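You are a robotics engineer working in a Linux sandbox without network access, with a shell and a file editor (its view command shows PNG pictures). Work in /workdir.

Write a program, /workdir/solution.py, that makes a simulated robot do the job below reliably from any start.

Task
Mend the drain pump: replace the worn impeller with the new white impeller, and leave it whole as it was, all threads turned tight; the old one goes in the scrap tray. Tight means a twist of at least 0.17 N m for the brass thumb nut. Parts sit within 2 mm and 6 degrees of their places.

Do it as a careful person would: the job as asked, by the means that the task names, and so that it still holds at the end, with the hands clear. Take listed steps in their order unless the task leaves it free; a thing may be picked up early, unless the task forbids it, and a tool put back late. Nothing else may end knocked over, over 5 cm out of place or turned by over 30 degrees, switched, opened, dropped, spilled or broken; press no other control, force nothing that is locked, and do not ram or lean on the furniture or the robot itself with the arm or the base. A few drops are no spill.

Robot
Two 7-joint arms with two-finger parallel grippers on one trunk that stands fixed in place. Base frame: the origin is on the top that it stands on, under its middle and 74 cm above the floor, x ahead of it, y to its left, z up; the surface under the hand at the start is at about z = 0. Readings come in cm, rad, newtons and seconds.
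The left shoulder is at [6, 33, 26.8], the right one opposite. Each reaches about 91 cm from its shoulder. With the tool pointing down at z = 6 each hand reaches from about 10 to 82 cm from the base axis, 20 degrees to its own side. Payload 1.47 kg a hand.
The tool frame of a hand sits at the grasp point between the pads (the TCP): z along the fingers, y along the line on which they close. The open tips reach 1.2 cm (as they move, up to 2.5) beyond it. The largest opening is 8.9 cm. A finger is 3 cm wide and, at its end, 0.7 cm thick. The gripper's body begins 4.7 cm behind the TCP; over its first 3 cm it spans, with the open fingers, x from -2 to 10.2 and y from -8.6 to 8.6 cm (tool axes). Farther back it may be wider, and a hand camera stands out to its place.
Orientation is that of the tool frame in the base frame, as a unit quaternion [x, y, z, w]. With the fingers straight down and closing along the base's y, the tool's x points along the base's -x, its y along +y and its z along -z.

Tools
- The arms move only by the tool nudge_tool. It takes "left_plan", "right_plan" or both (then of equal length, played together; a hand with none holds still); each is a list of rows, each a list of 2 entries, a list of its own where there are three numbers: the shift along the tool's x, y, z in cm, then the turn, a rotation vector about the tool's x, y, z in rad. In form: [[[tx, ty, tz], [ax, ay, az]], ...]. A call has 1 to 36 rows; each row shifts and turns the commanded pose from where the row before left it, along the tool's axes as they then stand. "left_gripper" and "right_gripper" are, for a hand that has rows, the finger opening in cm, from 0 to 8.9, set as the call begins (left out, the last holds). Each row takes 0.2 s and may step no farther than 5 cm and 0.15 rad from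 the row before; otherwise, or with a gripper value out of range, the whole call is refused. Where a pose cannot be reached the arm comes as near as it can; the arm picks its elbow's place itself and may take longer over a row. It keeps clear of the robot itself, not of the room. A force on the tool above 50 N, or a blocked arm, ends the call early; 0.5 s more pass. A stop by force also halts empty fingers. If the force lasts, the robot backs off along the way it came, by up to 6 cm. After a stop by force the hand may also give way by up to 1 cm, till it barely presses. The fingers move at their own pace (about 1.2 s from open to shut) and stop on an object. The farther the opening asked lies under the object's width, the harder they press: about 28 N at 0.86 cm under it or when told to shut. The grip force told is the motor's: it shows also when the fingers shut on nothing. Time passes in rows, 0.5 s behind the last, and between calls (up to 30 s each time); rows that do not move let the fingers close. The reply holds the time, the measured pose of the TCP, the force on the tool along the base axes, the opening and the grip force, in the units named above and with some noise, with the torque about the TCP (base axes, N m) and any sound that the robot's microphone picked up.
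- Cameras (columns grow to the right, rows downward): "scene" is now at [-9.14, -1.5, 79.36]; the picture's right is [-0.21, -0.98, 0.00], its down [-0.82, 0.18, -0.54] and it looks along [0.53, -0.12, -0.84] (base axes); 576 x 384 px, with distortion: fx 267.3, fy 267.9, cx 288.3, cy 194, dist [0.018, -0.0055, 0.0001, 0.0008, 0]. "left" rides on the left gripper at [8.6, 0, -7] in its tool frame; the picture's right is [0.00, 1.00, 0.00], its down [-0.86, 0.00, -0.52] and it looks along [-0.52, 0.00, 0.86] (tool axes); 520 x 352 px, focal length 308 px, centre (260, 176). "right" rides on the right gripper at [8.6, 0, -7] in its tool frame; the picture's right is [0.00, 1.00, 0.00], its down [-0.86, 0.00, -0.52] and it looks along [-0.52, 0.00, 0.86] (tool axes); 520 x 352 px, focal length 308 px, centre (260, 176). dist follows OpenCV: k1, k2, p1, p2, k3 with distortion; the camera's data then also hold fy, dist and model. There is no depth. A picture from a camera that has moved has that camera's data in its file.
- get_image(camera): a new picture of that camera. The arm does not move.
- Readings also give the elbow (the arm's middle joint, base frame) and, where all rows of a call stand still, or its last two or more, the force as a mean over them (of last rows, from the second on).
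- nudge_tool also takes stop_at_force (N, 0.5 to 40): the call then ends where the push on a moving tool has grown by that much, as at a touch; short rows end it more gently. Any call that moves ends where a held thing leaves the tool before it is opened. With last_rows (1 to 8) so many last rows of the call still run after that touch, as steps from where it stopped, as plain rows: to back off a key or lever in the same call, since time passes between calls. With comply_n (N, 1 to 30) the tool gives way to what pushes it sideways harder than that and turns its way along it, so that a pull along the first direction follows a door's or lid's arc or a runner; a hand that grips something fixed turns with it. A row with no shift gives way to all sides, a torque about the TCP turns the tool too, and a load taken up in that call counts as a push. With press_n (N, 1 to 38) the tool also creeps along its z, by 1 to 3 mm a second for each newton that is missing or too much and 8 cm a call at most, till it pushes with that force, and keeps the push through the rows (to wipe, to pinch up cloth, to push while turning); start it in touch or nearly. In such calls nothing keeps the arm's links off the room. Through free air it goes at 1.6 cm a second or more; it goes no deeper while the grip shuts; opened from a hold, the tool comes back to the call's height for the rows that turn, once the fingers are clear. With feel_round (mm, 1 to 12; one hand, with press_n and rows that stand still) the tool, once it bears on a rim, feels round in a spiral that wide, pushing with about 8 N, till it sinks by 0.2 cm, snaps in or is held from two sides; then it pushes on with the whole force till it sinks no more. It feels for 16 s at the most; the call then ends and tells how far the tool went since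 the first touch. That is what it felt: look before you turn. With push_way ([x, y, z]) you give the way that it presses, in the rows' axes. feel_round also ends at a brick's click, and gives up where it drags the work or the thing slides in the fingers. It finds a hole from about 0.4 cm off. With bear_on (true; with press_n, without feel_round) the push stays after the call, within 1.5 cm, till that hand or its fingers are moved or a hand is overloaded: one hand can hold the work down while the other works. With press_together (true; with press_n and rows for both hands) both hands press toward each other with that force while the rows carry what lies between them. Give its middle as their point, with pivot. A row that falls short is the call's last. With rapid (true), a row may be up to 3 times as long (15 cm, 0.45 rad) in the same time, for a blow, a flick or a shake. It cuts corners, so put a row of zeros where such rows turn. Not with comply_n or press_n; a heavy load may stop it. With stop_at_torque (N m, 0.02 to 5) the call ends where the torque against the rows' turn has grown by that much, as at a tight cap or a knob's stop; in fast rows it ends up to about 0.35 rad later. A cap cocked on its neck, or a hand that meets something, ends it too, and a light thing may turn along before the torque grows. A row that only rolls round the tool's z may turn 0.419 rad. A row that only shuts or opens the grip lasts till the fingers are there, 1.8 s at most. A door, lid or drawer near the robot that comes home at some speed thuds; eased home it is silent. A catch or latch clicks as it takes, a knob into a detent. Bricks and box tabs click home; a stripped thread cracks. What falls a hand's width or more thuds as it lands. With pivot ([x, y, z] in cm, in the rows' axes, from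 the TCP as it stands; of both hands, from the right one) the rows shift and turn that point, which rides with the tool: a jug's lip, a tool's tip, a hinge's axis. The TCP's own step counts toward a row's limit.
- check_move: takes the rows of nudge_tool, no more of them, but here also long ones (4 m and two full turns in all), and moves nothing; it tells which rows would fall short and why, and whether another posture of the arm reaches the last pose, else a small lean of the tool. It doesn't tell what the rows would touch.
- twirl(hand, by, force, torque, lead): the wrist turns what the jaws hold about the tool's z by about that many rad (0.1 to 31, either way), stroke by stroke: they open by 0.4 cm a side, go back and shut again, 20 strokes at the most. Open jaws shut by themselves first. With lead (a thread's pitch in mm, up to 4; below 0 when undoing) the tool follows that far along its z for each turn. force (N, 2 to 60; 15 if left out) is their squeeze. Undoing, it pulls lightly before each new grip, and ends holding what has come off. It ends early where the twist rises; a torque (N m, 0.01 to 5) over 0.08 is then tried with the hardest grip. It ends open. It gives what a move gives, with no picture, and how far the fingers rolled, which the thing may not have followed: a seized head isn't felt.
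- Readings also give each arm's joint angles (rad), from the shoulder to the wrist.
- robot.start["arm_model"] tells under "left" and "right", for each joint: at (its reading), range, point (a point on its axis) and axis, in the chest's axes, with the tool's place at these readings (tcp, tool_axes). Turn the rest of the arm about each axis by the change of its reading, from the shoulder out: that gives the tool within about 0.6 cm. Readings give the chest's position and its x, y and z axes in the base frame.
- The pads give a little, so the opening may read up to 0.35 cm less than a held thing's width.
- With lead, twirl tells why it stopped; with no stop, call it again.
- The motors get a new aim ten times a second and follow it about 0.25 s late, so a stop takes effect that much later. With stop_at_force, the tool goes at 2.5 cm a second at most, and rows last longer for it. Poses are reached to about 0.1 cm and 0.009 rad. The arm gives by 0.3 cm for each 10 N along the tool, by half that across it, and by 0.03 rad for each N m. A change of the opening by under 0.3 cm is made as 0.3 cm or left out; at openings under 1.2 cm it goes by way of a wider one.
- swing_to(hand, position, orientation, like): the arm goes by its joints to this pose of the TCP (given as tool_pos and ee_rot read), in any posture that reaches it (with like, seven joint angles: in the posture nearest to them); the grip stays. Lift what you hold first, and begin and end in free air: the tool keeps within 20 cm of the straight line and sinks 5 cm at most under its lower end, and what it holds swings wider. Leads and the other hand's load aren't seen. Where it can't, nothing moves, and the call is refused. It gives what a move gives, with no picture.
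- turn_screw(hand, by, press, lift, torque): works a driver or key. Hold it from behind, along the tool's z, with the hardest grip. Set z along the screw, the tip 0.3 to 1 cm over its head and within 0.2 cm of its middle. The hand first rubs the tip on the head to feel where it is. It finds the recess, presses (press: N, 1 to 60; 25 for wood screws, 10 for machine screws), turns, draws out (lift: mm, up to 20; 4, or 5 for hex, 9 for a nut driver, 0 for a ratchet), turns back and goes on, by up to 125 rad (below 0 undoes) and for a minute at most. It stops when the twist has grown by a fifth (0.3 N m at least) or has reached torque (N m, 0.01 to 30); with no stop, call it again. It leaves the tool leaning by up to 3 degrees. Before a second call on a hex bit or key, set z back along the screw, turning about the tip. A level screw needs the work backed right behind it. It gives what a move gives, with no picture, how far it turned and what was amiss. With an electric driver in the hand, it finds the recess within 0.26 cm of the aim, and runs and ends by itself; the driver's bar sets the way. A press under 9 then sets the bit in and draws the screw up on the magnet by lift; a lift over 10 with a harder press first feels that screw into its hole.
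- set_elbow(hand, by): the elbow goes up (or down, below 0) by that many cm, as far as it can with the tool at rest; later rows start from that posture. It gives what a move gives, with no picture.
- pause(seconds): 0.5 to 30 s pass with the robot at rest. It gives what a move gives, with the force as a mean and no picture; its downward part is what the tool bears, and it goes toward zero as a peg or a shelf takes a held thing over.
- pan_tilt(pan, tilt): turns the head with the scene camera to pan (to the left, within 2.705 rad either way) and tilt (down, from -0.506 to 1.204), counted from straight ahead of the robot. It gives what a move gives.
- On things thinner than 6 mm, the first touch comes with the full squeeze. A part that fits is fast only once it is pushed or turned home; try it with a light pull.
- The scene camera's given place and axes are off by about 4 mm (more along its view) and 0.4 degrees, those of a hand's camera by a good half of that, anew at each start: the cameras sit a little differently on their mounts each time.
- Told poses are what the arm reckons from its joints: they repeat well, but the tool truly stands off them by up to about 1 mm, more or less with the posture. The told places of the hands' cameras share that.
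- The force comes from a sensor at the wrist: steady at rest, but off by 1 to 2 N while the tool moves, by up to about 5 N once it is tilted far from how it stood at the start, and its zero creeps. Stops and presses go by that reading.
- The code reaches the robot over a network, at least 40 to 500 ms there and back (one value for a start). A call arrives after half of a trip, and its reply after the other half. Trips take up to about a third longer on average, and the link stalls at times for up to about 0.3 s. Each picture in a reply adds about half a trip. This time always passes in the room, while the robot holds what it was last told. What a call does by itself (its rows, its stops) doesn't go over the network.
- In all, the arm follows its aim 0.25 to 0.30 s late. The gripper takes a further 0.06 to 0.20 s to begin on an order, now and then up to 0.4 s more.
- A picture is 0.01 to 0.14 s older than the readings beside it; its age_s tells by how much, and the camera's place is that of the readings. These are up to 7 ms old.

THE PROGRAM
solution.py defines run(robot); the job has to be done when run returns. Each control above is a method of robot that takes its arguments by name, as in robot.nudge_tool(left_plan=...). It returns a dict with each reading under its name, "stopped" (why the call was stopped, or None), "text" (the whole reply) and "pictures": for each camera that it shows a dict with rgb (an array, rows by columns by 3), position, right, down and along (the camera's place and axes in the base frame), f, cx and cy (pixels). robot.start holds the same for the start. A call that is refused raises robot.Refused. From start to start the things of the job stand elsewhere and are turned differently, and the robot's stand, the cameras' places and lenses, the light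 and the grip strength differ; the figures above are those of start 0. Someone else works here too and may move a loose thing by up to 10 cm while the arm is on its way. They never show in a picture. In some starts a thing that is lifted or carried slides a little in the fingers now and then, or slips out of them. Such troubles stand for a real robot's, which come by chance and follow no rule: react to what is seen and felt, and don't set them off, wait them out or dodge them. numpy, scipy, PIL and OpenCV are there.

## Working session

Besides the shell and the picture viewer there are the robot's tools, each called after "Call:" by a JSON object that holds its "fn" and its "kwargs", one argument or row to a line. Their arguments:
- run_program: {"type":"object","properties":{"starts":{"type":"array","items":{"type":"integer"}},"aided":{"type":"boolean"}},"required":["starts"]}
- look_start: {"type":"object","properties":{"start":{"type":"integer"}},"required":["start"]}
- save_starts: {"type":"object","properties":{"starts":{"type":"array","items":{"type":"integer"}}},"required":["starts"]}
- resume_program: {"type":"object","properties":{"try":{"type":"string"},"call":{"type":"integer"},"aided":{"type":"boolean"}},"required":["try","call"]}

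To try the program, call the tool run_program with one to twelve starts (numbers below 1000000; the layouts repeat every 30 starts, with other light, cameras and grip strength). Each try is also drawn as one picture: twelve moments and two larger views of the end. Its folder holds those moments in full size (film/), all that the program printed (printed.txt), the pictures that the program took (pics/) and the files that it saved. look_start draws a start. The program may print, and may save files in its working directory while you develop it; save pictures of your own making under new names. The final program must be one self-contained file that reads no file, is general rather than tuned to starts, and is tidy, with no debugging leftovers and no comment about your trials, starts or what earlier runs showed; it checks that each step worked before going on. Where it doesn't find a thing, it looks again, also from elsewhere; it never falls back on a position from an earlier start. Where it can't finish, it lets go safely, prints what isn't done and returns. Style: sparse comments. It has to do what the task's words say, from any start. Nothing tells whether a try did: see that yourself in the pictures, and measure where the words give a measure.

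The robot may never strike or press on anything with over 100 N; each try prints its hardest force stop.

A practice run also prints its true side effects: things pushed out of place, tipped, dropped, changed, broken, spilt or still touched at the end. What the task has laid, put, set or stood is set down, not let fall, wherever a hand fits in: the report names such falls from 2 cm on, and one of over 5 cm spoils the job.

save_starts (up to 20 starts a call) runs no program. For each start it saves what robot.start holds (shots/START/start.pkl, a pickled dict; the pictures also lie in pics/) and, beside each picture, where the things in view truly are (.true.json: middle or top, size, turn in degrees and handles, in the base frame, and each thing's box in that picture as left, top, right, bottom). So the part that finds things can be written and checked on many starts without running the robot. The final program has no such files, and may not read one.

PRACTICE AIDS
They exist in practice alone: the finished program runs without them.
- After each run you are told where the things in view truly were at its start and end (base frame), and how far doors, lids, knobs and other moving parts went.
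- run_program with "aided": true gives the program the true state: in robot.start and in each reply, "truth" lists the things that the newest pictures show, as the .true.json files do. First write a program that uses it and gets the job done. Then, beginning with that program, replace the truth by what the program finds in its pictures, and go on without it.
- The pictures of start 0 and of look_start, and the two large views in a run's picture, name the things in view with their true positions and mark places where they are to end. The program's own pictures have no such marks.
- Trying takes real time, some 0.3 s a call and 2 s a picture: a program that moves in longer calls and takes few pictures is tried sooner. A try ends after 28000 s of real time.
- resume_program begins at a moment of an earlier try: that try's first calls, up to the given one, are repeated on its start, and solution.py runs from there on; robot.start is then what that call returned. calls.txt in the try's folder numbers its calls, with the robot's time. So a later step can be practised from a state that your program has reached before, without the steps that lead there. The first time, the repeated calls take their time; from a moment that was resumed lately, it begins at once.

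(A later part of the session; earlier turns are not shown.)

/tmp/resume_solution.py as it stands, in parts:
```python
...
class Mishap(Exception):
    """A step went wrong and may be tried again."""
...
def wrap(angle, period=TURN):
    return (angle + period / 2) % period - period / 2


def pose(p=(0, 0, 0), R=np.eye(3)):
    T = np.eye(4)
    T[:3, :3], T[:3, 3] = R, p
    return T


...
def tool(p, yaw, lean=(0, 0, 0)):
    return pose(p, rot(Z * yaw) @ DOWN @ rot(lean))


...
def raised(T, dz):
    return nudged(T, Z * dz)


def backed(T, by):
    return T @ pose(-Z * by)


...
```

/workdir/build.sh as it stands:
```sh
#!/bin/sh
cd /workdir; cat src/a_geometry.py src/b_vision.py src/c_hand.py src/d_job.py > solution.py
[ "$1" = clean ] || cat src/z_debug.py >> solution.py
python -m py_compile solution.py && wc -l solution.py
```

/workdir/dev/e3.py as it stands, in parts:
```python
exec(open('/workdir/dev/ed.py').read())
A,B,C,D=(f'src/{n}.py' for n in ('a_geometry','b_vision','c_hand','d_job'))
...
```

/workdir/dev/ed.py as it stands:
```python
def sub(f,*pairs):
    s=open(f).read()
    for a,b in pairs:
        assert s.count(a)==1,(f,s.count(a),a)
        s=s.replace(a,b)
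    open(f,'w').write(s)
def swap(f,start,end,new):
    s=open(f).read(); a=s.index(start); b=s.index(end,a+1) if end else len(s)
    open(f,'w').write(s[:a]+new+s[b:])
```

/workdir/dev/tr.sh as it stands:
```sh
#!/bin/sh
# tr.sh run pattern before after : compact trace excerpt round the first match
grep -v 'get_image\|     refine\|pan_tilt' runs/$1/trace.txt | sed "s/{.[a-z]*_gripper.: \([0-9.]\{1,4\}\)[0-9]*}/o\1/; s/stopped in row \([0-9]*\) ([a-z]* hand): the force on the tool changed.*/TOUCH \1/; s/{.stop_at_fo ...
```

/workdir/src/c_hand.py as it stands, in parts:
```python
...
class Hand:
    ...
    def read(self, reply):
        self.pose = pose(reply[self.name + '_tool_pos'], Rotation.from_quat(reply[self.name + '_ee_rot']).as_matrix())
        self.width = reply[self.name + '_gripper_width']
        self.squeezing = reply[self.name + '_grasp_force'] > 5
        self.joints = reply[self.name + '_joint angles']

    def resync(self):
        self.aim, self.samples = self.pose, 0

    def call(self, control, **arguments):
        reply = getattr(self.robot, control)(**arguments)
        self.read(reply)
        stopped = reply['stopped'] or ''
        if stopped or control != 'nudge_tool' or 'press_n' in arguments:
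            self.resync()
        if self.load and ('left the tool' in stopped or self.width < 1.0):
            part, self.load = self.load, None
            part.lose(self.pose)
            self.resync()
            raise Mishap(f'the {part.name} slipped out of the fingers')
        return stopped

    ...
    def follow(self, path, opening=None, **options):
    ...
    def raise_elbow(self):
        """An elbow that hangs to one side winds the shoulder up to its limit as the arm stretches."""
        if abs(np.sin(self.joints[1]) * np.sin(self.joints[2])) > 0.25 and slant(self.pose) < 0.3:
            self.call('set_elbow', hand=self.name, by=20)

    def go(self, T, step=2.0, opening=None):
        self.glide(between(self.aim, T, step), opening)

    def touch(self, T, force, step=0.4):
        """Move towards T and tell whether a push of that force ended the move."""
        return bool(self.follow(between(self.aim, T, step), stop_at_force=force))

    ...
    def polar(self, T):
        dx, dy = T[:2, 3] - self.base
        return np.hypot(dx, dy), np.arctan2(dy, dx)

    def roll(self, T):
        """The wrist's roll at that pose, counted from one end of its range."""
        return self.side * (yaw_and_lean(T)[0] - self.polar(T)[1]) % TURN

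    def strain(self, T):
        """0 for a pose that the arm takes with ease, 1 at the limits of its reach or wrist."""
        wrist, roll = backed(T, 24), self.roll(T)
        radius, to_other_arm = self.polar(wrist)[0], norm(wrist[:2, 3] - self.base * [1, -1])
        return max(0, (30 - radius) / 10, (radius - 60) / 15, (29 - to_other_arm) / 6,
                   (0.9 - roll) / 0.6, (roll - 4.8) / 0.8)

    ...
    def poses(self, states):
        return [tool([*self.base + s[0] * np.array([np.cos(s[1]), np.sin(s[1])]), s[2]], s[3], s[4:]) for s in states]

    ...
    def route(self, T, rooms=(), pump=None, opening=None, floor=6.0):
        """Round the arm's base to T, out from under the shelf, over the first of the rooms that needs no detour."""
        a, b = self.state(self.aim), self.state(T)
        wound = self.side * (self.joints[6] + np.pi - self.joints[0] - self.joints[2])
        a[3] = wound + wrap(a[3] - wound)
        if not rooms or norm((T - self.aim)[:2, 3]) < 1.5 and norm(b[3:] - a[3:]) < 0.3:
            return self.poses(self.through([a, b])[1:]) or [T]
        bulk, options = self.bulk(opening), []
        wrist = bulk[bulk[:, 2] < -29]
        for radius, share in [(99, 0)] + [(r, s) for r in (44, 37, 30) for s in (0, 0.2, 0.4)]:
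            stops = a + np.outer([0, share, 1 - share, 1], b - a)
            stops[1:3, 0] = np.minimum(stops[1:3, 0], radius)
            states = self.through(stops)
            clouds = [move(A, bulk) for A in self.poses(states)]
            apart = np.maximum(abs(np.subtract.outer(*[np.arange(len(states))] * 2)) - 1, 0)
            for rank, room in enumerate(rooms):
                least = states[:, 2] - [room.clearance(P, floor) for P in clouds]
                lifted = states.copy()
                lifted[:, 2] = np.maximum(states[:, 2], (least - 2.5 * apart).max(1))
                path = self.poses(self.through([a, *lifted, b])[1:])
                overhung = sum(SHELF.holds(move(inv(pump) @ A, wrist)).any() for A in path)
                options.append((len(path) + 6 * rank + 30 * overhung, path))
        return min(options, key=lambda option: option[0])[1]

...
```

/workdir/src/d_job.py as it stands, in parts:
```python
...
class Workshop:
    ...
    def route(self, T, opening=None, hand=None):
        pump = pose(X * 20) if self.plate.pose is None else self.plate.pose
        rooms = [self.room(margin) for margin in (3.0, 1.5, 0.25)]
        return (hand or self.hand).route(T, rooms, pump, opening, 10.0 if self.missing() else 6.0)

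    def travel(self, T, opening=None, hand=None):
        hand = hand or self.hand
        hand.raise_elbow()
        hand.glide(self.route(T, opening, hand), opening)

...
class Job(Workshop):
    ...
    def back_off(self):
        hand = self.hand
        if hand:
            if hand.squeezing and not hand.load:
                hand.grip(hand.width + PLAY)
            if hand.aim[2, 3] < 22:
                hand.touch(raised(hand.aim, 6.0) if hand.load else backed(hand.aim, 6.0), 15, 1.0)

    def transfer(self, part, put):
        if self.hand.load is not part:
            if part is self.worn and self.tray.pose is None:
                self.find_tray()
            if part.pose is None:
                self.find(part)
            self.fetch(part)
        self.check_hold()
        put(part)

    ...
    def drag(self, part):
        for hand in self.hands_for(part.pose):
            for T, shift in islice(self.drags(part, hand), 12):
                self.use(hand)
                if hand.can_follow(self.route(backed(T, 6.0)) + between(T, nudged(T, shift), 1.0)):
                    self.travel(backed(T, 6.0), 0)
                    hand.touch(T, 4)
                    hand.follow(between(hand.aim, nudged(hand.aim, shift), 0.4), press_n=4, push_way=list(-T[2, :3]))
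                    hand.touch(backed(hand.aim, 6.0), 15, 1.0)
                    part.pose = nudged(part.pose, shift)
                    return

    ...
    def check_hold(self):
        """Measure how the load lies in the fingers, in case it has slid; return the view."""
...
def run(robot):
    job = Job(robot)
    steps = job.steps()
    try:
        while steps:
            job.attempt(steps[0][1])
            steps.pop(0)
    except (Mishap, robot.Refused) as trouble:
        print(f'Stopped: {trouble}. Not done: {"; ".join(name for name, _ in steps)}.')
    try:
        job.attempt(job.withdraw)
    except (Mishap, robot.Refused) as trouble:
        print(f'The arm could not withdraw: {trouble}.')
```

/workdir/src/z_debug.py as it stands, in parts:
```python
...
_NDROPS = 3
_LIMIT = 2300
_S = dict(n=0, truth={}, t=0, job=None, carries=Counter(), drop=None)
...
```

```bash
cd /workdir; grep -h 'leant on' runs/030_start36/trace.txt | cut -c1-330; cat > /tmp/e.py <<'EOF'
exec(open('dev/ed.py').read())
sub('src/c_hand.py',
("""        reply = getattr(self.robot, control)(**arguments)
""","""        try:
            reply = getattr(self.robot, control)(**arguments)
        except self.robot.Refused:
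            self.resync()
            raise Mishap(f'the {self.name} arm refused a move')
"""),
("""    def go(self, T, step""","""    def flipped(self):
        \"\"\"Whether the shoulder or the wrist has passed to its other side, as may happen with a leaning tool.\"\"\"
        return self.joints[5] < 0.1 or max(abs(self.joints[2]), abs(self.joints[4])) > 1.7

    def unflip(self, radius, bearing, height):
        T = self.poses([[radius, bearing, height, bearing + np.pi, 0, 0, 0]])[0]
        self.call('swing_to', hand=self.name, position=T[:3, 3].tolist(),
                  orientation=Rotation.from_matrix(T[:3, :3]).as_quat().tolist(),
                  like=[float(-self.side * bearing), -0.3, 0, 2.0, 0, 1.5, 0])

    def go(self, T, step"""),
("""        return max(0, (30 - radius) / 10, (radius - 60) / 15, (29 - to_other_arm) / 6,
                   (0.9 - roll) / 0.6, (roll - 4.8) / 0.8)""","""        outward = T[:2, 2] @ (T[:2, 3] - self.base) / self.polar(T)[0]
        return max(0, (30 - radius) / 10, (radius - 60) / 15, (29 - to_other_arm) / 6,
                   (0.9 - roll) / 0.6, (roll - 4.8) / 0.8, (outward - 0.1) / 0.55)"""),
("""        wound = self.side * (self.joints[6] + np.pi - self.joints[0] - self.joints[2])
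        a[3] = wound + wrap(a[3] - wound)
""","""        if not self.flipped():
            wound = self.side * (self.joints[6] + np.pi - self.joints[0] - self.joints[2])
            a[3] = wound + wrap(a[3] - wound)
"""))
sub('src/d_job.py',
("""        hand = hand or self.hand
        hand.raise_elbow()
        hand.glide""","""        hand = hand or self.hand
        self.straighten(hand)
        hand.glide"""),
("""    def travel(self""","""    def straighten(self, hand):
        \"\"\"Bring the arm into its usual posture; a flipped one swings back high over the bench.\"\"\"
        if hand.flipped():
            place = [38.0, np.clip(hand.polar(hand.aim)[1], -0.8, 0.8), 38.0]
            T = hand.poses([[*place, place[1] + hand.side * hand.roll(hand.aim), 0, 0, 0]])[0]
            hand.follow(self.route(T, hand=hand))
            hand.resync()
            if hand.flipped() and hand.pose[2, 3] > 25:
                hand.unflip(*place)
        hand.raise_elbow()

    def travel(self"""),
("""            if hand.aim[2, 3] < 22:
                hand.touch(raised(hand.aim, 6.0) if hand.load else backed(hand.aim, 6.0), 15, 1.0)
""","""            if hand.aim[2, 3] < 22:
                hand.touch(raised(hand.aim, 6.0) if hand.load else backed(hand.aim, 6.0), 15, 1.0)
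            self.straighten(hand)
"""),
("""        self.check_hold()
        put(part)""","""        self.straighten(self.hand)
        self.check_hold()
        put(part)"""),
("push_way=list(-T[2, :3])","push_way=(-T[2, :3]).tolist()"),
("""    except (Mishap, robot.Refused) as trouble:
        print(f'Stopped""","""    except (Mishap, robot.Refused) as trouble:
        print(f'Stopped"""))
EOF
python /tmp/e.py; ./build.sh; python dev/t15.py 'start17 first|start19 first|start21 worn|start2[06] .*nut|start(17|26) hous|start21 lid'; python - <<'EOF'
import glob,re,numpy as np
J=[]
for f in glob.glob('/workdir/runs/028_*/trace.txt'):
    for l in open(f):
        m=re.search(r' j(\[[^\]]*\])',l)
        if m: J.append(eval(m.group(1)))
J=np.array(J); print(J.min(0),J.max(0),(abs(J[:,2])>1.7).mean(),(J[:,5]<0.3).mean())
EOF
```

```text
#604 nudge l n21  t1411 p[12.01, 18.16, 16.22] y0.51 l[0.33, -1.05] F[-0.7, 1.3, 0.3] w2.12 g28.1 j[-0.4, 0.4, 2.7, 2.9, -0.7, 1.8, 0.0] the left upper arm leant on something, up to 19 N
#608 nudge l n35  t1420 p[25.96, 34.06, 16.18] y3.65 l[0.33, -1.05] F[-0.8, 1.6, -0.2] w2.16 g27.9 j[-1.1, 0.3, 1.0, 2.3, -0.1, 1.8, 0.6] the left upper arm leant on something, up to 10 N
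#672 nudge l n35  t1508 p[10.06, -20.11, 16.37] y3.66 l[0.33, -1.05] F[-0.7, 2.0, 0.0] w2.16 g27.5 j[-1.1, -1.0, 1.9, 1.8, 1.7, 2.1, 1.0] the left upper arm leant on something, up to 7 N
#721 nudge l n35  t1574 p[10.09, -20.07, 16.46] y3.66 l[0.33, -1.05] F[-0.8, 2.0, 0.1] w2.16 g27.9 j[-1.1, -1.0, 1.9, 1.8, 1.7, 2.1, 1.0] the left upper arm leant on something, up to 5 N
1672 solution.py
17 first th at [45. -3.  1.] | tilt 180 DRAG l [-0.39  0.75 -0.5  -0.  ] [-2.1 11.8  0. ] 1s | tilt 180 l slant 0 w2.5 0s put slant 63 tilt 117 gap 0.13 1s | tilt 89 l slant 0 w2.5 0s put slant 60 tilt 29 gap 0.00 1s | tilt 0 l slant 0 w2.5 0s SEAT
17 housing at [44.  3.  3.] | tilt 90 l slant 30 w2.2 1s put slant 65 tilt 0 gap 0.00 1s | tilt 0 l slant 0 w4.4 0s SEAT
19 first th at [ 39. -12.   1.] | tilt 180 DRAG l [ 0.39 -0.75 -0.25 -0.  ] [ -0. -12.   0.] 1s | tilt 180 l slant 0 w2.5 0s put slant 66 tilt 114 gap 0.43 1s | tilt 89 l slant 9 w2.5 0s put slant 60 tilt 20 gap -0.00 1s | tilt 0 l slant 0 w2.5 0s SEAT
20 first th at [13. -1.  1.] | tilt 90 l slant 9 w2.5 0s put slant 40 tilt 42 gap 0.00 1s | tilt 0 l slant 0 w2.5 0s SEAT
20 second t at [ 24. -17.   1.] | tilt 180 r slant 52 w2.5 0s put slant 23 tilt 105 gap 0.01 1s | tilt 88 r slant 9 w2.5 0s put slant 60 tilt 19 gap -0.00 1s | tilt 0 l slant 0 w2.5 0s SEAT
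21 lid at [25. -6.  3.] | tilt 106 l slant 18 w4.4 0s put slant 38 tilt 52 gap -0.00 1s | tilt 0 l slant 0 w3.05 0s SEAT
21 worn imp at [39.  3.  0.] | tilt 0 DRAG l [1.18 0.   0.   0.  ] [-0. -9.  0.] 1s | tilt 0 r slant 9 w4.2 0s SEAT
26 first th at [ 42. -23.   1.] | tilt 180 l slant 0 w2.5 0s put slant 63 tilt 117 gap 0.13 1s | tilt 90 l slant 26 w2.5 0s put slant 60 tilt 56 gap -0.00 1s | tilt 0 l slant 0 w2.5 0s SEAT
26 second t at [ 42. -23.   1.] | tilt 180 l slant 0 w2.5 0s put slant 63 tilt 117 gap 0.75 1s | tilt 90 l slant 0 w2.5 0s put slant 60 tilt 30 gap -0.00 1s | tilt 0 l slant 0 w2.5 0s SEAT
26 housing at [41.  4.  3.] | tilt 90 l slant 18 w2.2 1s put slant 54 tilt 27 gap -0.00 1s | tilt 0 l slant 0 w4.4 0s SEATTraceback (most recent call last):
  File "<stdin>", line 7, in <module>
    return umr_minimum(a, axis, None, out, keepdims, initial, where)
ValueError: zero-size array to reduction operation minimum which has no identity
```

```bash
cd /workdir; python dev/mkresume.py 027_start17:42:first 027_start19:45:first 027_start21:146:worn 030_start48:128:second 030_start44:354:first 030_start36:332:housing 030_start41:136:housing > /dev/null
```

```text
(no output)
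```

Call:
{"fn": "resume_program", "kwargs": {
  "try": "027_start19",
  "call": 45,
  "aided": true
}}

```text
start 19: the program ran to its end; ended at 615 s after 158 calls; force stops 0; side effects: none; picture: runs/038_start19/film.png
truly, at the start (base frame, cm): white impeller middle [22.8, 12.8, 1.2], turned 178.0 degrees; pump housing middle [30.3, -10.0, 9.4], turned -90.0 degrees; inlet lid middle [31.8, -10.0, 13.6], turned -90.0 degrees; brass thumb nut middle [31.8, -4.6, 13.5], turned -90.0 degrees; brass thumb nut middle [31.8, -15.4, 13.5], turned -90.0 degrees; worn impeller middle [31.8, -10.0, 8.0], turned -90.0 degrees; scrap tray inside top [33.8, -47.1, 0.3], turned -91.0 degrees; leaflet middle [49.6, 0.9, 13.3], turned -80.0 degrees; scrap tray middle [33.8, -47.1, 1.4], turned -91.0 degrees
truly, at the end (base frame, cm): white impeller middle [22.8, 12.8, 1.2], turned 178.0 degrees; pump housing middle [30.3, -10.0, 9.4], turned -90.0 degrees; inlet lid middle [31.8, -10.0, 13.6], turned -90.0 degrees; brass thumb nut middle [20.1, -5.9, 0.8], turned 34.0 degrees; brass thumb nut middle [31.8, -15.4, 13.5], turned -90.0 degrees; worn impeller middle [31.8, -10.0, 8.0], turned -90.0 degrees; leaflet middle [49.7, 0.9, 13.3], turned -80.0 degrees; scrap tray middle [33.8, -47.1, 1.4], turned -91.0 degrees
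there was no room to grip the first thumb nut.
the first thumb nut may not stand upright yet.
the first thumb nut may not stand upright yet.
Stopped: done
cpu 19
```

Call:
{"fn": "resume_program", "kwargs": {
  "try": "030_start41",
  "call": 136,
  "aided": true
}}

```text
start 41: the program ran to its end; ended at 1060 s after 158 calls; force stops 0; side effects: none; picture: runs/039_start41/film.png
truly, at the start (base frame, cm): white impeller middle [32.5, 10.2, 1.2], turned -28.0 degrees; pump housing middle [35.3, -5.0, 9.4], turned -90.0 degrees; inlet lid middle [36.8, -5.0, 13.6], turned -90.0 degrees; brass thumb nut middle [36.8, 0.4, 13.5], turned -90.0 degrees; brass thumb nut middle [36.8, -10.4, 13.5], turned -90.0 degrees; scrap tray inside top [39.4, -42.7, 0.3], turned -56.0 degrees; scrap tray middle [39.4, -42.7, 1.4], turned -56.0 degrees; leaflet middle [64.2, -1.2, 13.3], turned -82.0 degrees
truly, at the end (base frame, cm): white impeller middle [31.4, 7.2, 1.2], turned -31.0 degrees; pump housing middle [40.6, 18.0, 2.6], turned -91.0 degrees; inlet lid middle [42.0, -20.0, 2.2], turned 180.0 degrees; brass thumb nut middle [22.0, -6.0, 0.8], turned -8.0 degrees; brass thumb nut middle [24.0, 2.0, 0.8], turned 99.0 degrees; worn impeller middle [36.8, -5.0, 8.0], turned -90.0 degrees; scrap tray inside top [39.4, -42.7, 0.3], turned -56.0 degrees; leaflet middle [64.2, -1.2, 13.3], turned -82.0 degrees
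the fingers met something on the way to the housing.
the fingers met something on the way to the housing.
the fingers met something on the way to the housing.
the housing may not stand upright yet.
Stopped: done
cpu 27
```

Call:
{"fn": "resume_program", "kwargs": {
  "try": "030_start48",
  "call": 128,
  "aided": true
}}

```text
start 48: the program ran to its end; ended at 847 s after 98 calls; force stops 0; side effects: none; picture: runs/040_start48/film.png
truly, at the start (base frame, cm): white impeller middle [21.6, 13.3, 1.2], turned 48.0 degrees; pump housing middle [30.3, 5.0, 9.4], turned -90.0 degrees; inlet lid middle [31.8, 5.0, 13.6], turned -90.0 degrees; brass thumb nut middle [31.8, 10.4, 13.5], turned -90.0 degrees; brass thumb nut middle [31.8, -0.4, 13.5], turned -90.0 degrees; scrap tray inside top [24.0, -23.7, 0.3], turned -80.0 degrees; leaflet middle [53.5, 14.1, 13.3], turned -99.0 degrees; scrap tray middle [24.0, -23.7, 1.4], turned -80.0 degrees
truly, at the end (base frame, cm): white impeller middle [21.6, 13.3, 1.2], turned 48.0 degrees; pump housing middle [30.3, 5.0, 9.4], turned -90.0 degrees; inlet lid middle [31.8, 5.0, 13.6], turned -90.0 degrees; brass thumb nut middle [22.0, -6.0, 0.8], turned 143.0 degrees; brass thumb nut middle [20.0, 2.0, 0.8], turned -65.0 degrees; scrap tray inside top [24.0, -23.7, 0.3], turned -80.0 degrees; scrap tray middle [24.0, -23.7, 1.4], turned -80.0 degrees; leaflet middle [53.7, 14.1, 13.3], turned -99.0 degrees
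there was no room to grip the second thumb nut.
the second thumb nut may not stand upright yet.
Stopped: done
cpu 13
```

Call:
{"fn": "resume_program", "kwargs": {
  "try": "027_start21",
  "call": 146,
  "aided": true
}}

```text
start 21: the program ran to its end; ended at 835 s after 76 calls; force stops 0; side effects: none; picture: runs/041_start21/film.png
truly, at the start (base frame, cm): white impeller middle [47.4, 29.8, 1.2], turned -45.0 degrees; pump housing middle [30.3, 5.0, 9.4], turned -90.0 degrees; inlet lid middle [31.8, 5.0, 13.6], turned -90.0 degrees; brass thumb nut middle [31.8, 10.4, 13.5], turned -90.0 degrees; brass thumb nut middle [31.8, -0.4, 13.5], turned -90.0 degrees; scrap tray inside top [22.2, -25.6, 0.3], turned -71.0 degrees; leaflet middle [54.2, -3.1, 13.3], turned -82.0 degrees
truly, at the end (base frame, cm): white impeller middle [47.4, 29.8, 1.2], turned -45.0 degrees; pump housing middle [21.0, 5.3, 2.6], turned -113.0 degrees; inlet lid middle [26.9, -6.4, 2.1], turned -117.0 degrees; brass thumb nut middle [18.9, -15.6, 0.8], turned 39.0 degrees; brass thumb nut middle [18.7, -11.6, 0.8], turned -137.0 degrees; worn impeller middle [22.0, -25.3, 1.6], turned -113.0 degrees; scrap tray inside top [22.2, -25.6, 0.3], turned -71.0 degrees; scrap tray middle [22.2, -25.6, 1.4], turned -71.0 degrees; leaflet middle [54.3, -3.1, 13.3], turned -82.0 degrees
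there was no room to grip the worn impeller.
Stopped: done
cpu 9
```

```bash
cd /workdir; W=200 dev/tr.sh 039_start41 'fingers met' 9 0 3 | grep -v 'clues\|^==\|Trying' | cut -c1-200
```

```text
#21 r n14 o7.0 t775 p[28.98,6.98,17.97] y0.45 l[0.0,-0.0] F[-0.3,-0.3,-0.4] w6.95 g0.1 j[0.2,0.0,0.9,2.2,-0.0,1.0,-2.5] 
   identify housing True [31.48,9.17,5.45] yaw 147.5 tilt 142.1 False [([31.5,9.8,2.5],-130.0,142,[-3.2,8.2])] cpu 3.6
   grip right [34.72,6.87,3.74] [2.45,0.16,0.0,-0.0] 2.2 cpu 0.2
#24 r n36 o3.40 t788 p[34.12,6.05,9.6] y2.45 l[0.16,-0.0] F[0.3,-0.7,-1.3] w3.36 g0.1 j[0.4,0.2,0.5,2.3,-0.2,0.5,1.8] 
   recognised housing [31.44,9.15,5.45] yaw 147.5 tilt 142.0 [([31.5,9.8,2.5],-130.0,142,[-3.2,8.2])]
#26 r n2  t790 p[34.4,6.45,6.65] y2.45 l[0.16,-0.0] F[-0.1,0.0,-0.8] w3.36 g0.0 j[0.4,0.3,0.5,2.3,-0.3,0.4,1.9] 
#27 r n8 f6 t792 p[34.7,6.71,4.39] y2.45 l[0.16,-0.0] F[-0.5,-0.3,-0.2] w3.36 g0.1 j[0.4,0.3,0.5,2.3,-0.4,0.4,1.9] TOUCH 8
!! fetch: the fingers met something on the way to the housing [([31.5,9.8,2.5],-130.0,142,[-3.2,8.2])]
--
#43 r n15 o7.0 t826 p[29.02,7.1,13.97] y2.23 l[0.0,0.0] F[-0.6,0.2,-0.7] w6.95 g0.1 j[0.3,0.1,0.8,2.2,-0.1,0.9,2.1] 
   identify housing True [31.49,9.22,5.45] yaw 147.3 tilt 142.1 False [([31.5,9.8,2.5],-130.0,142,[-3.2,8.2])] cpu 3.7
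   grip right [34.73,6.9,3.74] [2.45,0.16,-0.0,0.0] 2.2 cpu 0.1
#46 r n4 o3.40 t833 p[34.14,6.18,9.63] y2.45 l[0.16,-0.0] F[-0.1,-0.3,-0.7] w3.36 g0.0 j[0.2,0.2,0.8,2.3,-0.3,0.5,1.9] 
   recognised housing [31.51,9.12,5.45] yaw 147.6 tilt 142.1 [([31.5,9.8,2.5],-130.0,142,[-3.2,8.2])]
#48 r n2  t834 p[34.48,6.42,6.68] y2.45 l[0.16,-0.0] F[-0.1,-0.2,-0.7] w3.36 g0.1 j[0.2,0.3,0.7,2.3,-0.4,0.5,2.0] 
#49 r n8 f6 t837 p[34.7,6.81,4.4] y2.45 l[0.16,-0.0] F[-0.7,0.0,-0.3] w3.36 g0.1 j[0.3,0.4,0.6,2.3,-0.5,0.4,2.0] TOUCH 8
!! fetch: the fingers met something on the way to the housing [([31.5,9.8,2.5],-130.0,142,[-3.2,8.2])]
```

```bash
cd /workdir; sed -i 's/_LIMIT = 2300/_LIMIT = 2800/' src/z_debug.py; ./build.sh; grep -n '^_NDROPS' solution.py
```

```text
1672 solution.py
1576:_NDROPS = 3
```

Call:
{"fn": "run_program", "kwargs": {
  "starts": [60,61,62,64,67,68,70,72,73,77,79,82],
  "aided": true
}}

```text
start 60: the program ran to its end; ended at 1145 s after 356 calls; force stops 0; side effects: dp nut2 on the floor; picture: runs/042_start60/film.png
truly, at the start (base frame, cm): white impeller middle [52.2, 5.6, 1.2], turned 81.0 degrees; pump housing middle [35.3, -10.0, 9.4], turned -90.0 degrees; inlet lid middle [36.8, -10.0, 13.6], turned -90.0 degrees; brass thumb nut middle [36.8, -4.6, 13.5], turned -90.0 degrees; brass thumb nut middle [36.8, -15.4, 13.5], turned -90.0 degrees; scrap tray inside top [32.1, -39.8, 0.3], turned -91.0 degrees; leaflet middle [61.3, -22.8, 13.3], turned -95.0 degrees; scrap tray middle [32.1, -39.8, 1.4], turned -91.0 degrees
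truly, at the end (base frame, cm): white impeller middle [52.2, 5.6, 1.2], turned 81.0 degrees; pump housing middle [35.3, -10.0, 9.4], turned -90.0 degrees; inlet lid middle [36.8, -10.0, 13.6], turned -90.0 degrees; brass thumb nut middle [24.0, -6.1, 0.8], turned 149.0 degrees; brass thumb nut middle [-20.3, 59.1, -72.7], turned 81.0 degrees; scrap tray inside top [32.1, -39.8, 0.3], turned -91.0 degrees
the second thumb nut was dropped for practice.
the second thumb nut was not found.
the second thumb nut was not found.
Stopped: the second thumb nut was not found. Not done: take off the second thumb nut; take off the lid; take off the housing; put the worn impeller in
cpu 29

start 61: the program ran to its end; ended at 1574 s after 483 calls; force stops 0; side effects: none; picture: runs/042_start61/film.png
truly, at the start (base frame, cm): white impeller middle [23.6, 12.8, 1.2], turned 99.0 degrees; pump housing middle [35.3, -5.0, 9.4], turned -90.0 degrees; inlet lid middle [36.8, -5.0, 13.6], turned -90.0 degrees; brass thumb nut middle [36.8, 0.4, 13.5], turned -90.0 degrees; brass thumb nut middle [36.8, -10.4, 13.5], turned -90.0 degrees; scrap tray inside top [35.7, -38.3, 0.3], turned -57.0 degrees; leaflet middle [66.6, 6.5, 13.3], turned -89.0 degrees
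truly, at the end (base frame, cm): pump housing middle [35.4, -4.9, 9.4], turned -90.0 degrees; inlet lid middle [36.8, -5.0, 13.6], turned -90.0 degrees; brass thumb nut middle [36.8, 0.4, 13.6], turned -81.0 degrees; brass thumb nut middle [36.8, -10.4, 13.6], turned 178.0 degrees; worn impeller middle [36.0, -38.2, 1.6], turned -147.0 degrees; scrap tray inside top [35.7, -38.3, 0.3], turned -57.0 degrees
the lid was dropped for practice.
the housing was dropped for practice.
the housing was dropped for practice.
there was no room to grip the housing.
the housing may not stand upright yet.
the housing has to be gripped anew.
the housing is not where it was.
the first thumb nut is not where it was.
cpu 61

start 62: the program ran to its end; ended at 931 s after 355 calls; force stops 0; side effects: none; picture: runs/042_start62/film.png
truly, at the start (base frame, cm): white impeller middle [22.6, 33.6, 1.2], turned 84.0 degrees; pump housing middle [30.3, -10.0, 9.4], turned -90.0 degrees; inlet lid middle [31.8, -10.0, 13.6], turned -90.0 degrees; brass thumb nut middle [31.8, -4.6, 13.5], turned -90.0 degrees; brass thumb nut middle [31.8, -15.4, 13.5], turned -90.0 degrees; scrap tray inside top [26.3, -41.7, 0.3], turned -70.0 degrees; leaflet middle [53.0, -0.5, 13.3], turned -86.0 degrees; scrap tray middle [26.3, -41.7, 1.4], turned -70.0 degrees
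truly, at the end (base frame, cm): white impeller middle [22.6, 33.6, 1.2], turned 84.0 degrees; pump housing middle [30.3, -10.0, 9.4], turned -90.0 degrees; inlet lid middle [31.8, -10.0, 13.6], turned -90.0 degrees; brass thumb nut middle [3.0, -4.7, 1.2], turned 13.0 degrees; brass thumb nut middle [31.8, -15.4, 13.5], turned -90.0 degrees; scrap tray middle [26.3, -41.7, 1.4], turned -70.0 degrees
the first thumb nut was dropped for practice.
the first thumb nut was not found.
there was no room to grip the first thumb nut.
the first thumb nut was not found.
Stopped: the first thumb nut was not found. Not done: take off the first thumb nut; take off the second thumb nut; take off the lid; take off the hous
cpu 35

start 64: the program ran to its end; ended at 1714 s after 576 calls; force stops 0; side effects: none; picture: runs/042_start64/film.png
truly, at the start (base frame, cm): white impeller middle [30.7, 17.6, 1.2], turned 127.0 degrees; pump housing middle [30.3, 5.0, 9.4], turned -90.0 degrees; inlet lid middle [31.8, 5.0, 13.6], turned -90.0 degrees; brass thumb nut middle [31.8, 10.4, 13.5], turned -90.0 degrees; brass thumb nut middle [31.8, -0.4, 13.5], turned -90.0 degrees; scrap tray inside top [34.1, -25.3, 0.3], turned -112.0 degrees; scrap tray middle [34.1, -25.3, 1.4], turned -112.0 degrees; leaflet middle [63.1, 7.0, 13.3], turned -90.0 degrees
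truly, at the end (base frame, cm): pump housing middle [30.3, 5.0, 9.4], turned -90.0 degrees; inlet lid middle [31.8, 5.0, 13.6], turned -90.0 degrees; brass thumb nut middle [31.8, 10.4, 13.6], turned 149.0 degrees; brass thumb nut middle [31.8, -0.4, 13.6], turned -96.0 degrees; worn impeller middle [34.2, -25.1, 1.6], turned -112.0 degrees; scrap tray inside top [34.1, -25.3, 0.3], turned -112.0 degrees
the second thumb nut was dropped for practice.
the second thumb nut slipped out of the fingers.
the second thumb nut may not stand upright yet.
the second thumb nut may not stand upright yet.
the white impeller was dropped for practice.
the first thumb nut was dropped for practice.
the first thumb nut may not stand upright yet.
the first thumb nut may not stand upright yet.
the first thumb nut may not stand upright yet.
cpu 60

start 67: the program ran to its end; ended at 1793 s after 549 calls; force stops 0; side effects: none; picture: runs/042_start67/film.png
truly, at the start (base frame, cm): white impeller middle [41.1, -4.3, 1.2], turned -165.0 degrees; pump housing middle [30.3, -5.0, 9.4], turned -90.0 degrees; inlet lid middle [31.8, -5.0, 13.6], turned -90.0 degrees; brass thumb nut middle [31.8, 0.4, 13.5], turned -90.0 degrees; brass thumb nut middle [31.8, -10.4, 13.5], turned -90.0 degrees; scrap tray inside top [27.9, -26.9, 0.3], turned -76.0 degrees; scrap tray middle [27.9, -26.9, 1.4], turned -76.0 degrees; leaflet middle [62.0, -18.7, 13.3], turned -94.0 degrees
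truly, at the end (base frame, cm): pump housing middle [30.4, -5.0, 9.4], turned -90.0 degrees; inlet lid middle [31.9, -4.9, 13.6], turned -90.0 degrees; brass thumb nut middle [31.8, 0.4, 13.6], turned 167.0 degrees; brass thumb nut middle [31.8, -10.4, 13.6], turned -153.0 degrees; worn impeller middle [28.2, -26.4, 1.6], turned -121.0 degrees; scrap tray inside top [27.9, -26.9, 0.3], turned -76.0 degrees
the first thumb nut slipped out of the fingers.
the housing was dropped for practice.
the white impeller is not where it was.
the housing was dropped for practice.
the lid was dropped for practice.
the first thumb nut slipped out of the fingers.
the first thumb nut may not stand upright yet.
the first thumb nut slipped out of the fingers.
cpu 57

start 68: the program ran to its end; ended at 634 s after 207 calls; force stops 0; side effects: none; picture: runs/042_start68/film.png
truly, at the start (base frame, cm): white impeller middle [36.5, 28.8, 1.2], turned -18.0 degrees; pump housing middle [35.3, 0.0, 9.4], turned -90.0 degrees; inlet lid middle [36.8, 0.0, 13.6], turned -90.0 degrees; brass thumb nut middle [36.8, 5.4, 13.5], turned -90.0 degrees; brass thumb nut middle [36.8, -5.4, 13.5], turned -90.0 degrees; scrap tray inside top [26.7, -25.0, 0.3], turned -69.0 degrees; leaflet middle [62.2, 0.0, 13.3], turned -77.0 degrees; scrap tray middle [26.7, -25.0, 1.4], turned -69.0 degrees
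truly, at the end (base frame, cm): white impeller middle [36.5, 28.8, 1.2], turned -18.0 degrees; pump housing middle [35.3, 0.0, 9.4], turned -90.0 degrees; inlet lid middle [36.8, 0.0, 13.6], turned -90.0 degrees; brass thumb nut middle [30.3, 0.8, 0.8], turned 14.0 degrees; brass thumb nut middle [36.8, -5.4, 13.5], turned -90.0 degrees; scrap tray inside top [26.7, -25.0, 0.3], turned -69.0 degrees
the first thumb nut was dropped for practice.
there was no room to grip the first thumb nut.
there was no room to grip the first thumb nut.
there was no room to grip the first thumb nut.
there was no room to grip the first thumb nut.
there was no room to grip the first thumb nut.
there was no room to grip the first thumb nut.
there was no room to grip the first thumb nut.
Stopped: there was no room to grip the first thumb nut. Not done: take off the first thumb nut; take off the second thumb nut; take off the lid; take 
cpu 39

start 70: the program ran to its end; ended at 1575 s after 529 calls; force stops 0; side effects: none; picture: runs/042_start70/film.png
truly, at the start (base frame, cm): white impeller middle [27.3, 13.8, 1.2], turned 155.0 degrees; pump housing middle [35.3, 5.0, 9.4], turned -90.0 degrees; inlet lid middle [36.8, 5.0, 13.6], turned -90.0 degrees; brass thumb nut middle [36.8, 10.4, 13.5], turned -90.0 degrees; brass thumb nut middle [36.8, -0.4, 13.5], turned -90.0 degrees; scrap tray inside top [26.7, -25.4, 0.3], turned -82.0 degrees; leaflet middle [63.4, -1.3, 13.3], turned -103.0 degrees; scrap tray middle [26.7, -25.4, 1.4], turned -82.0 degrees
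truly, at the end (base frame, cm): pump housing middle [35.3, 5.1, 9.4], turned -90.0 degrees; inlet lid middle [36.9, 5.1, 13.6], turned -90.0 degrees; brass thumb nut middle [36.8, 10.4, 13.6], turned -111.0 degrees; brass thumb nut middle [36.8, -0.4, 13.6], turned 138.0 degrees; worn impeller middle [27.1, -25.0, 1.6], turned -127.0 degrees; scrap tray inside top [26.7, -25.4, 0.3], turned -82.0 degrees
the second thumb nut is not where it was.
the housing was dropped for practice.
the housing slipped out of the fingers.
the white impeller was dropped for practice.
the second thumb nut was dropped for practice.
there was no room to grip the second thumb nut.
the second thumb nut may not stand upright yet.
the right arm did not get to its goal.
the second thumb nut may not stand upright yet.
cpu 58

start 72: the program ran to its end; ended at 1909 s after 619 calls; force stops 0; side effects: none; picture: runs/042_start72/film.png
truly, at the start (base frame, cm): white impeller middle [28.5, 7.6, 1.2], turned 112.0 degrees; pump housing middle [35.3, -5.0, 9.4], turned -90.0 degrees; inlet lid middle [36.8, -5.0, 13.6], turned -90.0 degrees; brass thumb nut middle [36.8, 0.4, 13.5], turned -90.0 degrees; brass thumb nut middle [36.8, -10.4, 13.5], turned -90.0 degrees; scrap tray inside top [36.5, -30.5, 0.3], turned -59.0 degrees; scrap tray middle [36.5, -30.5, 1.4], turned -59.0 degrees
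truly, at the end (base frame, cm): white impeller middle [36.8, -5.0, 8.0], turned -90.0 degrees; pump housing middle [35.4, -4.9, 9.4], turned -90.0 degrees; inlet lid middle [36.8, -4.9, 13.6], turned -90.0 degrees; brass thumb nut middle [36.8, 0.4, 13.6], turned -46.0 degrees; brass thumb nut middle [36.8, -10.4, 13.6], turned -46.0 degrees; worn impeller middle [36.8, -30.2, 1.6], turned -148.0 degrees; scrap tray inside top [36.5, -30.5, 0.3], turned -59.0 degrees
the first thumb nut was dropped for practice.
the first thumb nut may not stand upright yet.
the first thumb nut may not stand upright yet.
the first thumb nut may not stand upright yet.
the housing was dropped for practice.
the white impeller is not where it was.
the white impeller was dropped for practice.
the white impeller may not stand upright yet.
the white impeller may not stand upright yet.
the white impeller may not stand upright yet.
cpu 73

start 73: the program ran to its end; ended at 1414 s after 586 calls; force stops 0; side effects: none; picture: runs/042_start73/film.png
truly, at the start (base frame, cm): white impeller middle [25.5, 8.4, 1.2], turned 21.0 degrees; pump housing middle [35.3, -5.0, 9.4], turned -90.0 degrees; inlet lid middle [36.8, -5.0, 13.6], turned -90.0 degrees; brass thumb nut middle [36.8, 0.4, 13.5], turned -90.0 degrees; brass thumb nut middle [36.8, -10.4, 13.5], turned -90.0 degrees; scrap tray inside top [36.5, -37.0, 0.3], turned -109.0 degrees; scrap tray middle [36.5, -37.0, 1.4], turned -109.0 degrees; leaflet middle [61.6, -0.8, 13.3], turned -79.0 degrees
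truly, at the end (base frame, cm): white impeller middle [26.4, -3.5, 2.1], turned 36.0 degrees; pump housing middle [14.6, 2.0, 2.6], turned -87.0 degrees; inlet lid middle [42.0, -20.0, 2.2], turned -180.0 degrees; brass thumb nut middle [24.1, -4.0, 0.8], turned -30.0 degrees; brass thumb nut middle [36.1, 11.9, 0.8], turned -30.0 degrees; worn impeller middle [36.9, -36.9, 1.6], turned -154.0 degrees; scrap tray inside top [36.5, -37.0, 0.3], turned -109.0 degrees
the housing was dropped for practice.
the white impeller was dropped for practice.
the white impeller was not found.
the white impeller was not found.
Stopped: the white impeller was not found. Not done: fit the white impeller; fit the housing; fit the lid; fit the first thumb nut; fit the second thu
cpu 63

start 77: the program ran to its end; ended at 1667 s after 386 calls; force stops 0; side effects: none; picture: runs/042_start77/film.png
truly, at the start (base frame, cm): white impeller middle [26.7, 4.6, 1.2], turned -110.0 degrees; pump housing middle [35.3, -5.0, 9.4], turned -90.0 degrees; inlet lid middle [36.8, -5.0, 13.6], turned -90.0 degrees; brass thumb nut middle [36.8, 0.4, 13.5], turned -90.0 degrees; brass thumb nut middle [36.8, -10.4, 13.5], turned -90.0 degrees; scrap tray inside top [32.0, -29.3, 0.3], turned -109.0 degrees; scrap tray middle [32.0, -29.3, 1.4], turned -109.0 degrees; leaflet middle [57.9, -10.6, 13.3], turned -97.0 degrees
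truly, at the end (base frame, cm): pump housing middle [35.3, -5.0, 9.4], turned -90.0 degrees; inlet lid middle [36.7, -5.1, 13.6], turned -90.0 degrees; brass thumb nut middle [36.8, 0.4, 13.6], turned 179.0 degrees; brass thumb nut middle [36.8, -10.4, 13.6], turned 88.0 degrees; worn impeller middle [32.2, -29.2, 1.6], turned -107.0 degrees; scrap tray inside top [32.0, -29.3, 0.3], turned -109.0 degrees
the white impeller was dropped for practice.
the housing was dropped for practice.
the second thumb nut was dropped for practice.
cpu 36

start 79: the program ran to its end; ended at 1607 s after 420 calls; force stops 0; side effects: none; picture: runs/042_start79/film.png
truly, at the start (base frame, cm): white impeller middle [22.8, 12.8, 1.2], turned 178.0 degrees; pump housing middle [30.3, -10.0, 9.4], turned -90.0 degrees; inlet lid middle [31.8, -10.0, 13.6], turned -90.0 degrees; brass thumb nut middle [31.8, -4.6, 13.5], turned -90.0 degrees; brass thumb nut middle [31.8, -15.4, 13.5], turned -90.0 degrees; scrap tray inside top [33.8, -47.1, 0.3], turned -91.0 degrees; leaflet middle [49.6, 0.9, 13.3], turned -80.0 degrees; scrap tray middle [33.8, -47.1, 1.4], turned -91.0 degrees
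truly, at the end (base frame, cm): pump housing middle [30.3, -10.0, 9.4], turned -90.0 degrees; inlet lid middle [31.9, -10.0, 13.6], turned 90.0 degrees; brass thumb nut middle [31.8, -4.6, 13.6], turned 30.0 degrees; brass thumb nut middle [31.8, -15.4, 13.6], turned -43.0 degrees; worn impeller middle [34.3, -46.8, 1.6], turned -137.0 degrees; scrap tray inside top [33.8, -47.1, 0.3], turned -91.0 degrees; scrap tray middle [33.8, -47.1, 1.4], turned -91.0 degrees
the first thumb nut slipped out of the fingers.
the lid was dropped for practice.
the housing was dropped for practice.
the white impeller was dropped for practice.
cpu 40

start 82: the program ran to its end; ended at 1626 s after 571 calls; force stops 0; side effects: none; picture: runs/042_start82/film.png
truly, at the start (base frame, cm): white impeller middle [30.3, 0.3, 1.2], turned -138.0 degrees; pump housing middle [35.3, -10.0, 9.4], turned -90.0 degrees; inlet lid middle [36.8, -10.0, 13.6], turned -90.0 degrees; brass thumb nut middle [36.8, -4.6, 13.5], turned -90.0 degrees; brass thumb nut middle [36.8, -15.4, 13.5], turned -90.0 degrees; scrap tray inside top [31.7, -34.3, 0.3], turned -77.0 degrees; scrap tray middle [31.7, -34.3, 1.4], turned -77.0 degrees; leaflet middle [56.1, 2.5, 13.3], turned -76.0 degrees
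truly, at the end (base frame, cm): pump housing middle [35.3, -10.0, 9.4], turned -90.0 degrees; inlet lid middle [36.8, -10.1, 13.6], turned -90.0 degrees; brass thumb nut middle [36.8, -4.6, 13.6], turned -46.0 degrees; brass thumb nut middle [36.8, -15.4, 13.6], turned 131.0 degrees; worn impeller middle [32.0, -33.9, 1.6], turned -120.0 degrees; scrap tray inside top [31.7, -34.3, 0.3], turned -77.0 degrees
the white impeller was dropped for practice.
the white impeller may not stand upright yet.
the housing was dropped for practice.
the right arm did not get to its goal.
the right arm did not get to its goal.
the first thumb nut was dropped for practice.
the first thumb nut may not stand upright yet.
cpu 61
```

```bash
cd /workdir; W=170 dev/tr.sh 042_start68 '== drag' 3 10 1 | cut -c1-200; echo; grep 'clues white\|identify white' runs/042_start73/trace.txt | cut -c1-150 | sed -n 3,14p; echo; for s in 70 82; do W=330 dev/tr.sh 042_start$s '!!.*did not get' 2 0 2; done; grep -h 'leant on\|swing' runs/042*/trace.txt | cut -c1-100,200-420 | head -20; grep -n 'identify white' -B4 runs/042_start73/trace.txt | grep get_image | head -8
```

```text
   clues first thumb nut [[30.0,1.0,0.7]] [([30.3,0.8,0.8],14.0,180,[0.0,1.5]),([36.8,-5.4,13.5],-90.0,0,[12.8,14.3])] cpu 0.1
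   identify first thumb nut True [30.34,0.86,1.52] yaw -15.4 tilt 176.0 False [([30.3,0.8,0.8],14.0,180,[0.0,1.5]),([36.8,-5.4,13.5],-90.0,0,[12.8,14.3])] cpu 1.6
== fetch first thumb nut t326
== drag first thumb nut t326
!! choose_grip: there was no room to grip the first thumb nut [([30.3,0.8,0.8],14.0,180,[0.0,1.5]),([36.8,-5.4,13.5],-90.0,0,[12.8,14.3])]
Trying again: there was no room to grip the first thumb nut.
#75 l n6 f15 t332 p[30.0,1.07,27.95] y4.18 l[-0.0,-0.0] F[-0.4,0.3,0.2] w6.95 g0.0 j[0.6,-0.3,0.3,2.2,0.1,1.2,1.9] 
== find first thumb nut t332
#76 l n1 o7.0 t333 p[30.39,0.88,25.02] y4.18 l[0.0,0.0] F[-0.4,0.5,0.2] w6.95 g0.0 j[0.6,-0.2,0.3,2.2,0.1,1.2,1.9] 
#78 l n12 o7.0 t337 p[30.34,0.87,24.98] y2.68 l[0.0,0.0] F[0.0,0.1,0.3] w6.95 g0.1 j[0.8,-0.2,0.2,2.2,0.0,1.2,0.4] 
#80 l n12 o7.0 t341 p[30.4,0.9,24.97] y1.18 l[0.0,0.0] F[-0.6,0.1,0.3] w6.95 g0.0 j[0.9,-0.2,0.0,2.2,0.0,1.2,-1.0] 
#82 l n12 o7.0 t345 p[30.35,0.87,24.99] y-0.32 l[0.0,0.0] F[-0.1,0.0,0.4] w6.95 g0.1 j[1.1,-0.2,-0.2,2.2,-0.0,1.2,-2.5] 
   clues first thumb nut [[30.0,1.0,0.7]] [([30.3,0.8,0.8],14.0,180,[0.0,1.5]),([36.8,-5.4,13.5],-90.0,0,[12.8,14.3])] cpu 0.1
#84 l n7 o7.0 t348 p[24.04,1.02,12.76] y-0.46 l[-0.0,0.0] F[-0.1,0.4,0.6] w6.95 g0.1 j[1.1,-0.2,-0.1,2.6,-0.0,0.8,-2.5] 

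   identify white impeller True [25.47, 8.36, 0.0] yaw 20.8 tilt 0.0 False [([25.5, 8.4, 1.2], 21.0, 0, [0.0, 2.3])] cpu 2.2
   clues white impeller [[26.5, -3.0, 0.8], [47.5, -21.0, 2.2], [38.5, -21.0, 2.2]] [([26.4, -3.5, 2.1], 36.0, 33, [-0.3, 4.5])] cpu 0.1
   clues white impeller [[26.5, -3.5, 0.8]] [([26.4, -3.5, 2.1], 36.0, 33, [-0.3, 4.5])] cpu 0.1
   identify white impeller False None False [([26.4, -3.5, 2.1], 36.0, 33, [-0.3, 4.5])] cpu 2.4
   clues white impeller [] [([26.4, -3.5, 2.1], 36.0, 33, [-0.3, 4.5])] cpu 0.1
   clues white impeller [[31.5, 4.5, 0.8]] [([26.4, -3.5, 2.1], 36.0, 33, [-0.3, 4.5])] cpu 0.1
   clues white impeller [[27.5, -4.0, 0.8], [48.0, -20.5, 2.2], [42.0, -22.5, 0.8], [36.0, -21.0, 2.2]] [([26.4, -3.5, 2.1], 36.0, 33, [-0.3, 4.5])] c
   clues white impeller [] [([26.4, -3.5, 2.1], 36.0, 33, [-0.3, 4.5])] cpu 0.1
   clues white impeller [[26.0, -2.5, 0.8], [39.0, -21.0, 2.2], [35.5, -20.5, 2.2], [47.0, -21.0, 2.2]] [([26.4, -3.5, 2.1], 36.0, 33, [-0.3, 4.5])] c
   clues white impeller [[26.0, -1.5, 0.8]] [([26.4, -3.5, 2.1], 36.0, 33, [-0.3, 4.5])] cpu 0.1
   clues white impeller [[27.0, -4.0, 0.8], [24.5, 60.0, 0.8]] [([26.4, -3.5, 2.1], 36.0, 33, [-0.3, 4.5])] cpu 0.1
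   clues white impeller [] [([26.4, -3.5, 2.1], 36.0, 33, [-0.3, 4.5])] cpu 0.1

== find second thumb nut t1262
#437 r n23 o7.0 t1268 p[11.48,5.61,22.63] y0.74 l[0.0,0.0] F[0.2,0.6,-1.5] w7.03 g0.1 j[1.1,-0.3,0.3,2.3,0.1,1.1,-2.5] 
!! find: the right arm did not get to its goal [([36.8,10.4,13.6],-111.0,0,[12.8,14.3]),([16.0,8.4,1.3],126.0,90,[-0.5,3.0])]
#374 r n13 o7.0 t1017 p[60.45,-73.02,13.7] y0.55 l[-0.0,-0.0] F[-0.3,0.5,-0.5] w7.03 g0.0 j[-0.6,0.8,-0.1,1.1,0.1,1.2,1.9] 
#376 r n12 o7.0 t1020 p[65.26,-72.88,13.65] y1.86 l[0.0,-0.0] F[-0.9,0.3,-0.9] w7.03 g0.0 j[-0.6,1.2,0.1,0.4,-0.1,1.5,0.7] right hand out of reach,approached as far as the arm can: row 11 (row 11: the arm is stretched; short by 0.4 cm and 0.07 rad)
!! find: the right arm did not get to its goal [([37.7,9.4,2.6],-70.0,0,[0.0,5.2])]
--
== find housing t1021
#378 r n28 o7.0 t1028 p[35.7,8.5,19.82] y2.13 l[-0.01,0.0] F[-0.7,0.4,-1.4] w7.03 g0.1 j[0.3,0.2,0.7,1.9,-0.2,1.1,2.1] 
!! find: the right arm did not get to its goal [([37.7,9.4,2.6],-70.0,0,[0.0,5.2])]
#309 swing r n0 {'position': [32.474854955192285, -5.7404685458181355, 38.0], 'orientation': [0.9210, -5.76, 38.02] y3.94 l[0.0, 0.0] F[-0.9, 0.4, -1.2] w6.96 g0.0 j[0.8, -0.3, 0.0, 1.9, 0.0, 1.5, -0.0] 
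#402 swing r n0 {'position': [39.44479454240856, -14.959885864660418, 38.0], 'orientation': [0.969561202 p[39.43, -14.96, 38.05] y3.63 l[-0.0, -0.0] F[1.0, 0.4, -1.1] w1.2 g0.0 j[0.5, -0.3, -0.0, 1.9, -0.0, 1.5, 0.0] 
32-#24 get_image {'camera': 'right'}
34-#26 get_image {'camera': 'right'}
364-#192 get_image {'camera': 'right'}
366-#194 get_image {'camera': 'right'}
512-#323 get_image {'camera': 'right'}
539-#343 get_image {'camera': 'right'}
541-#345 get_image {'camera': 'right'}
671-#460 get_image {'camera': 'right'}
```

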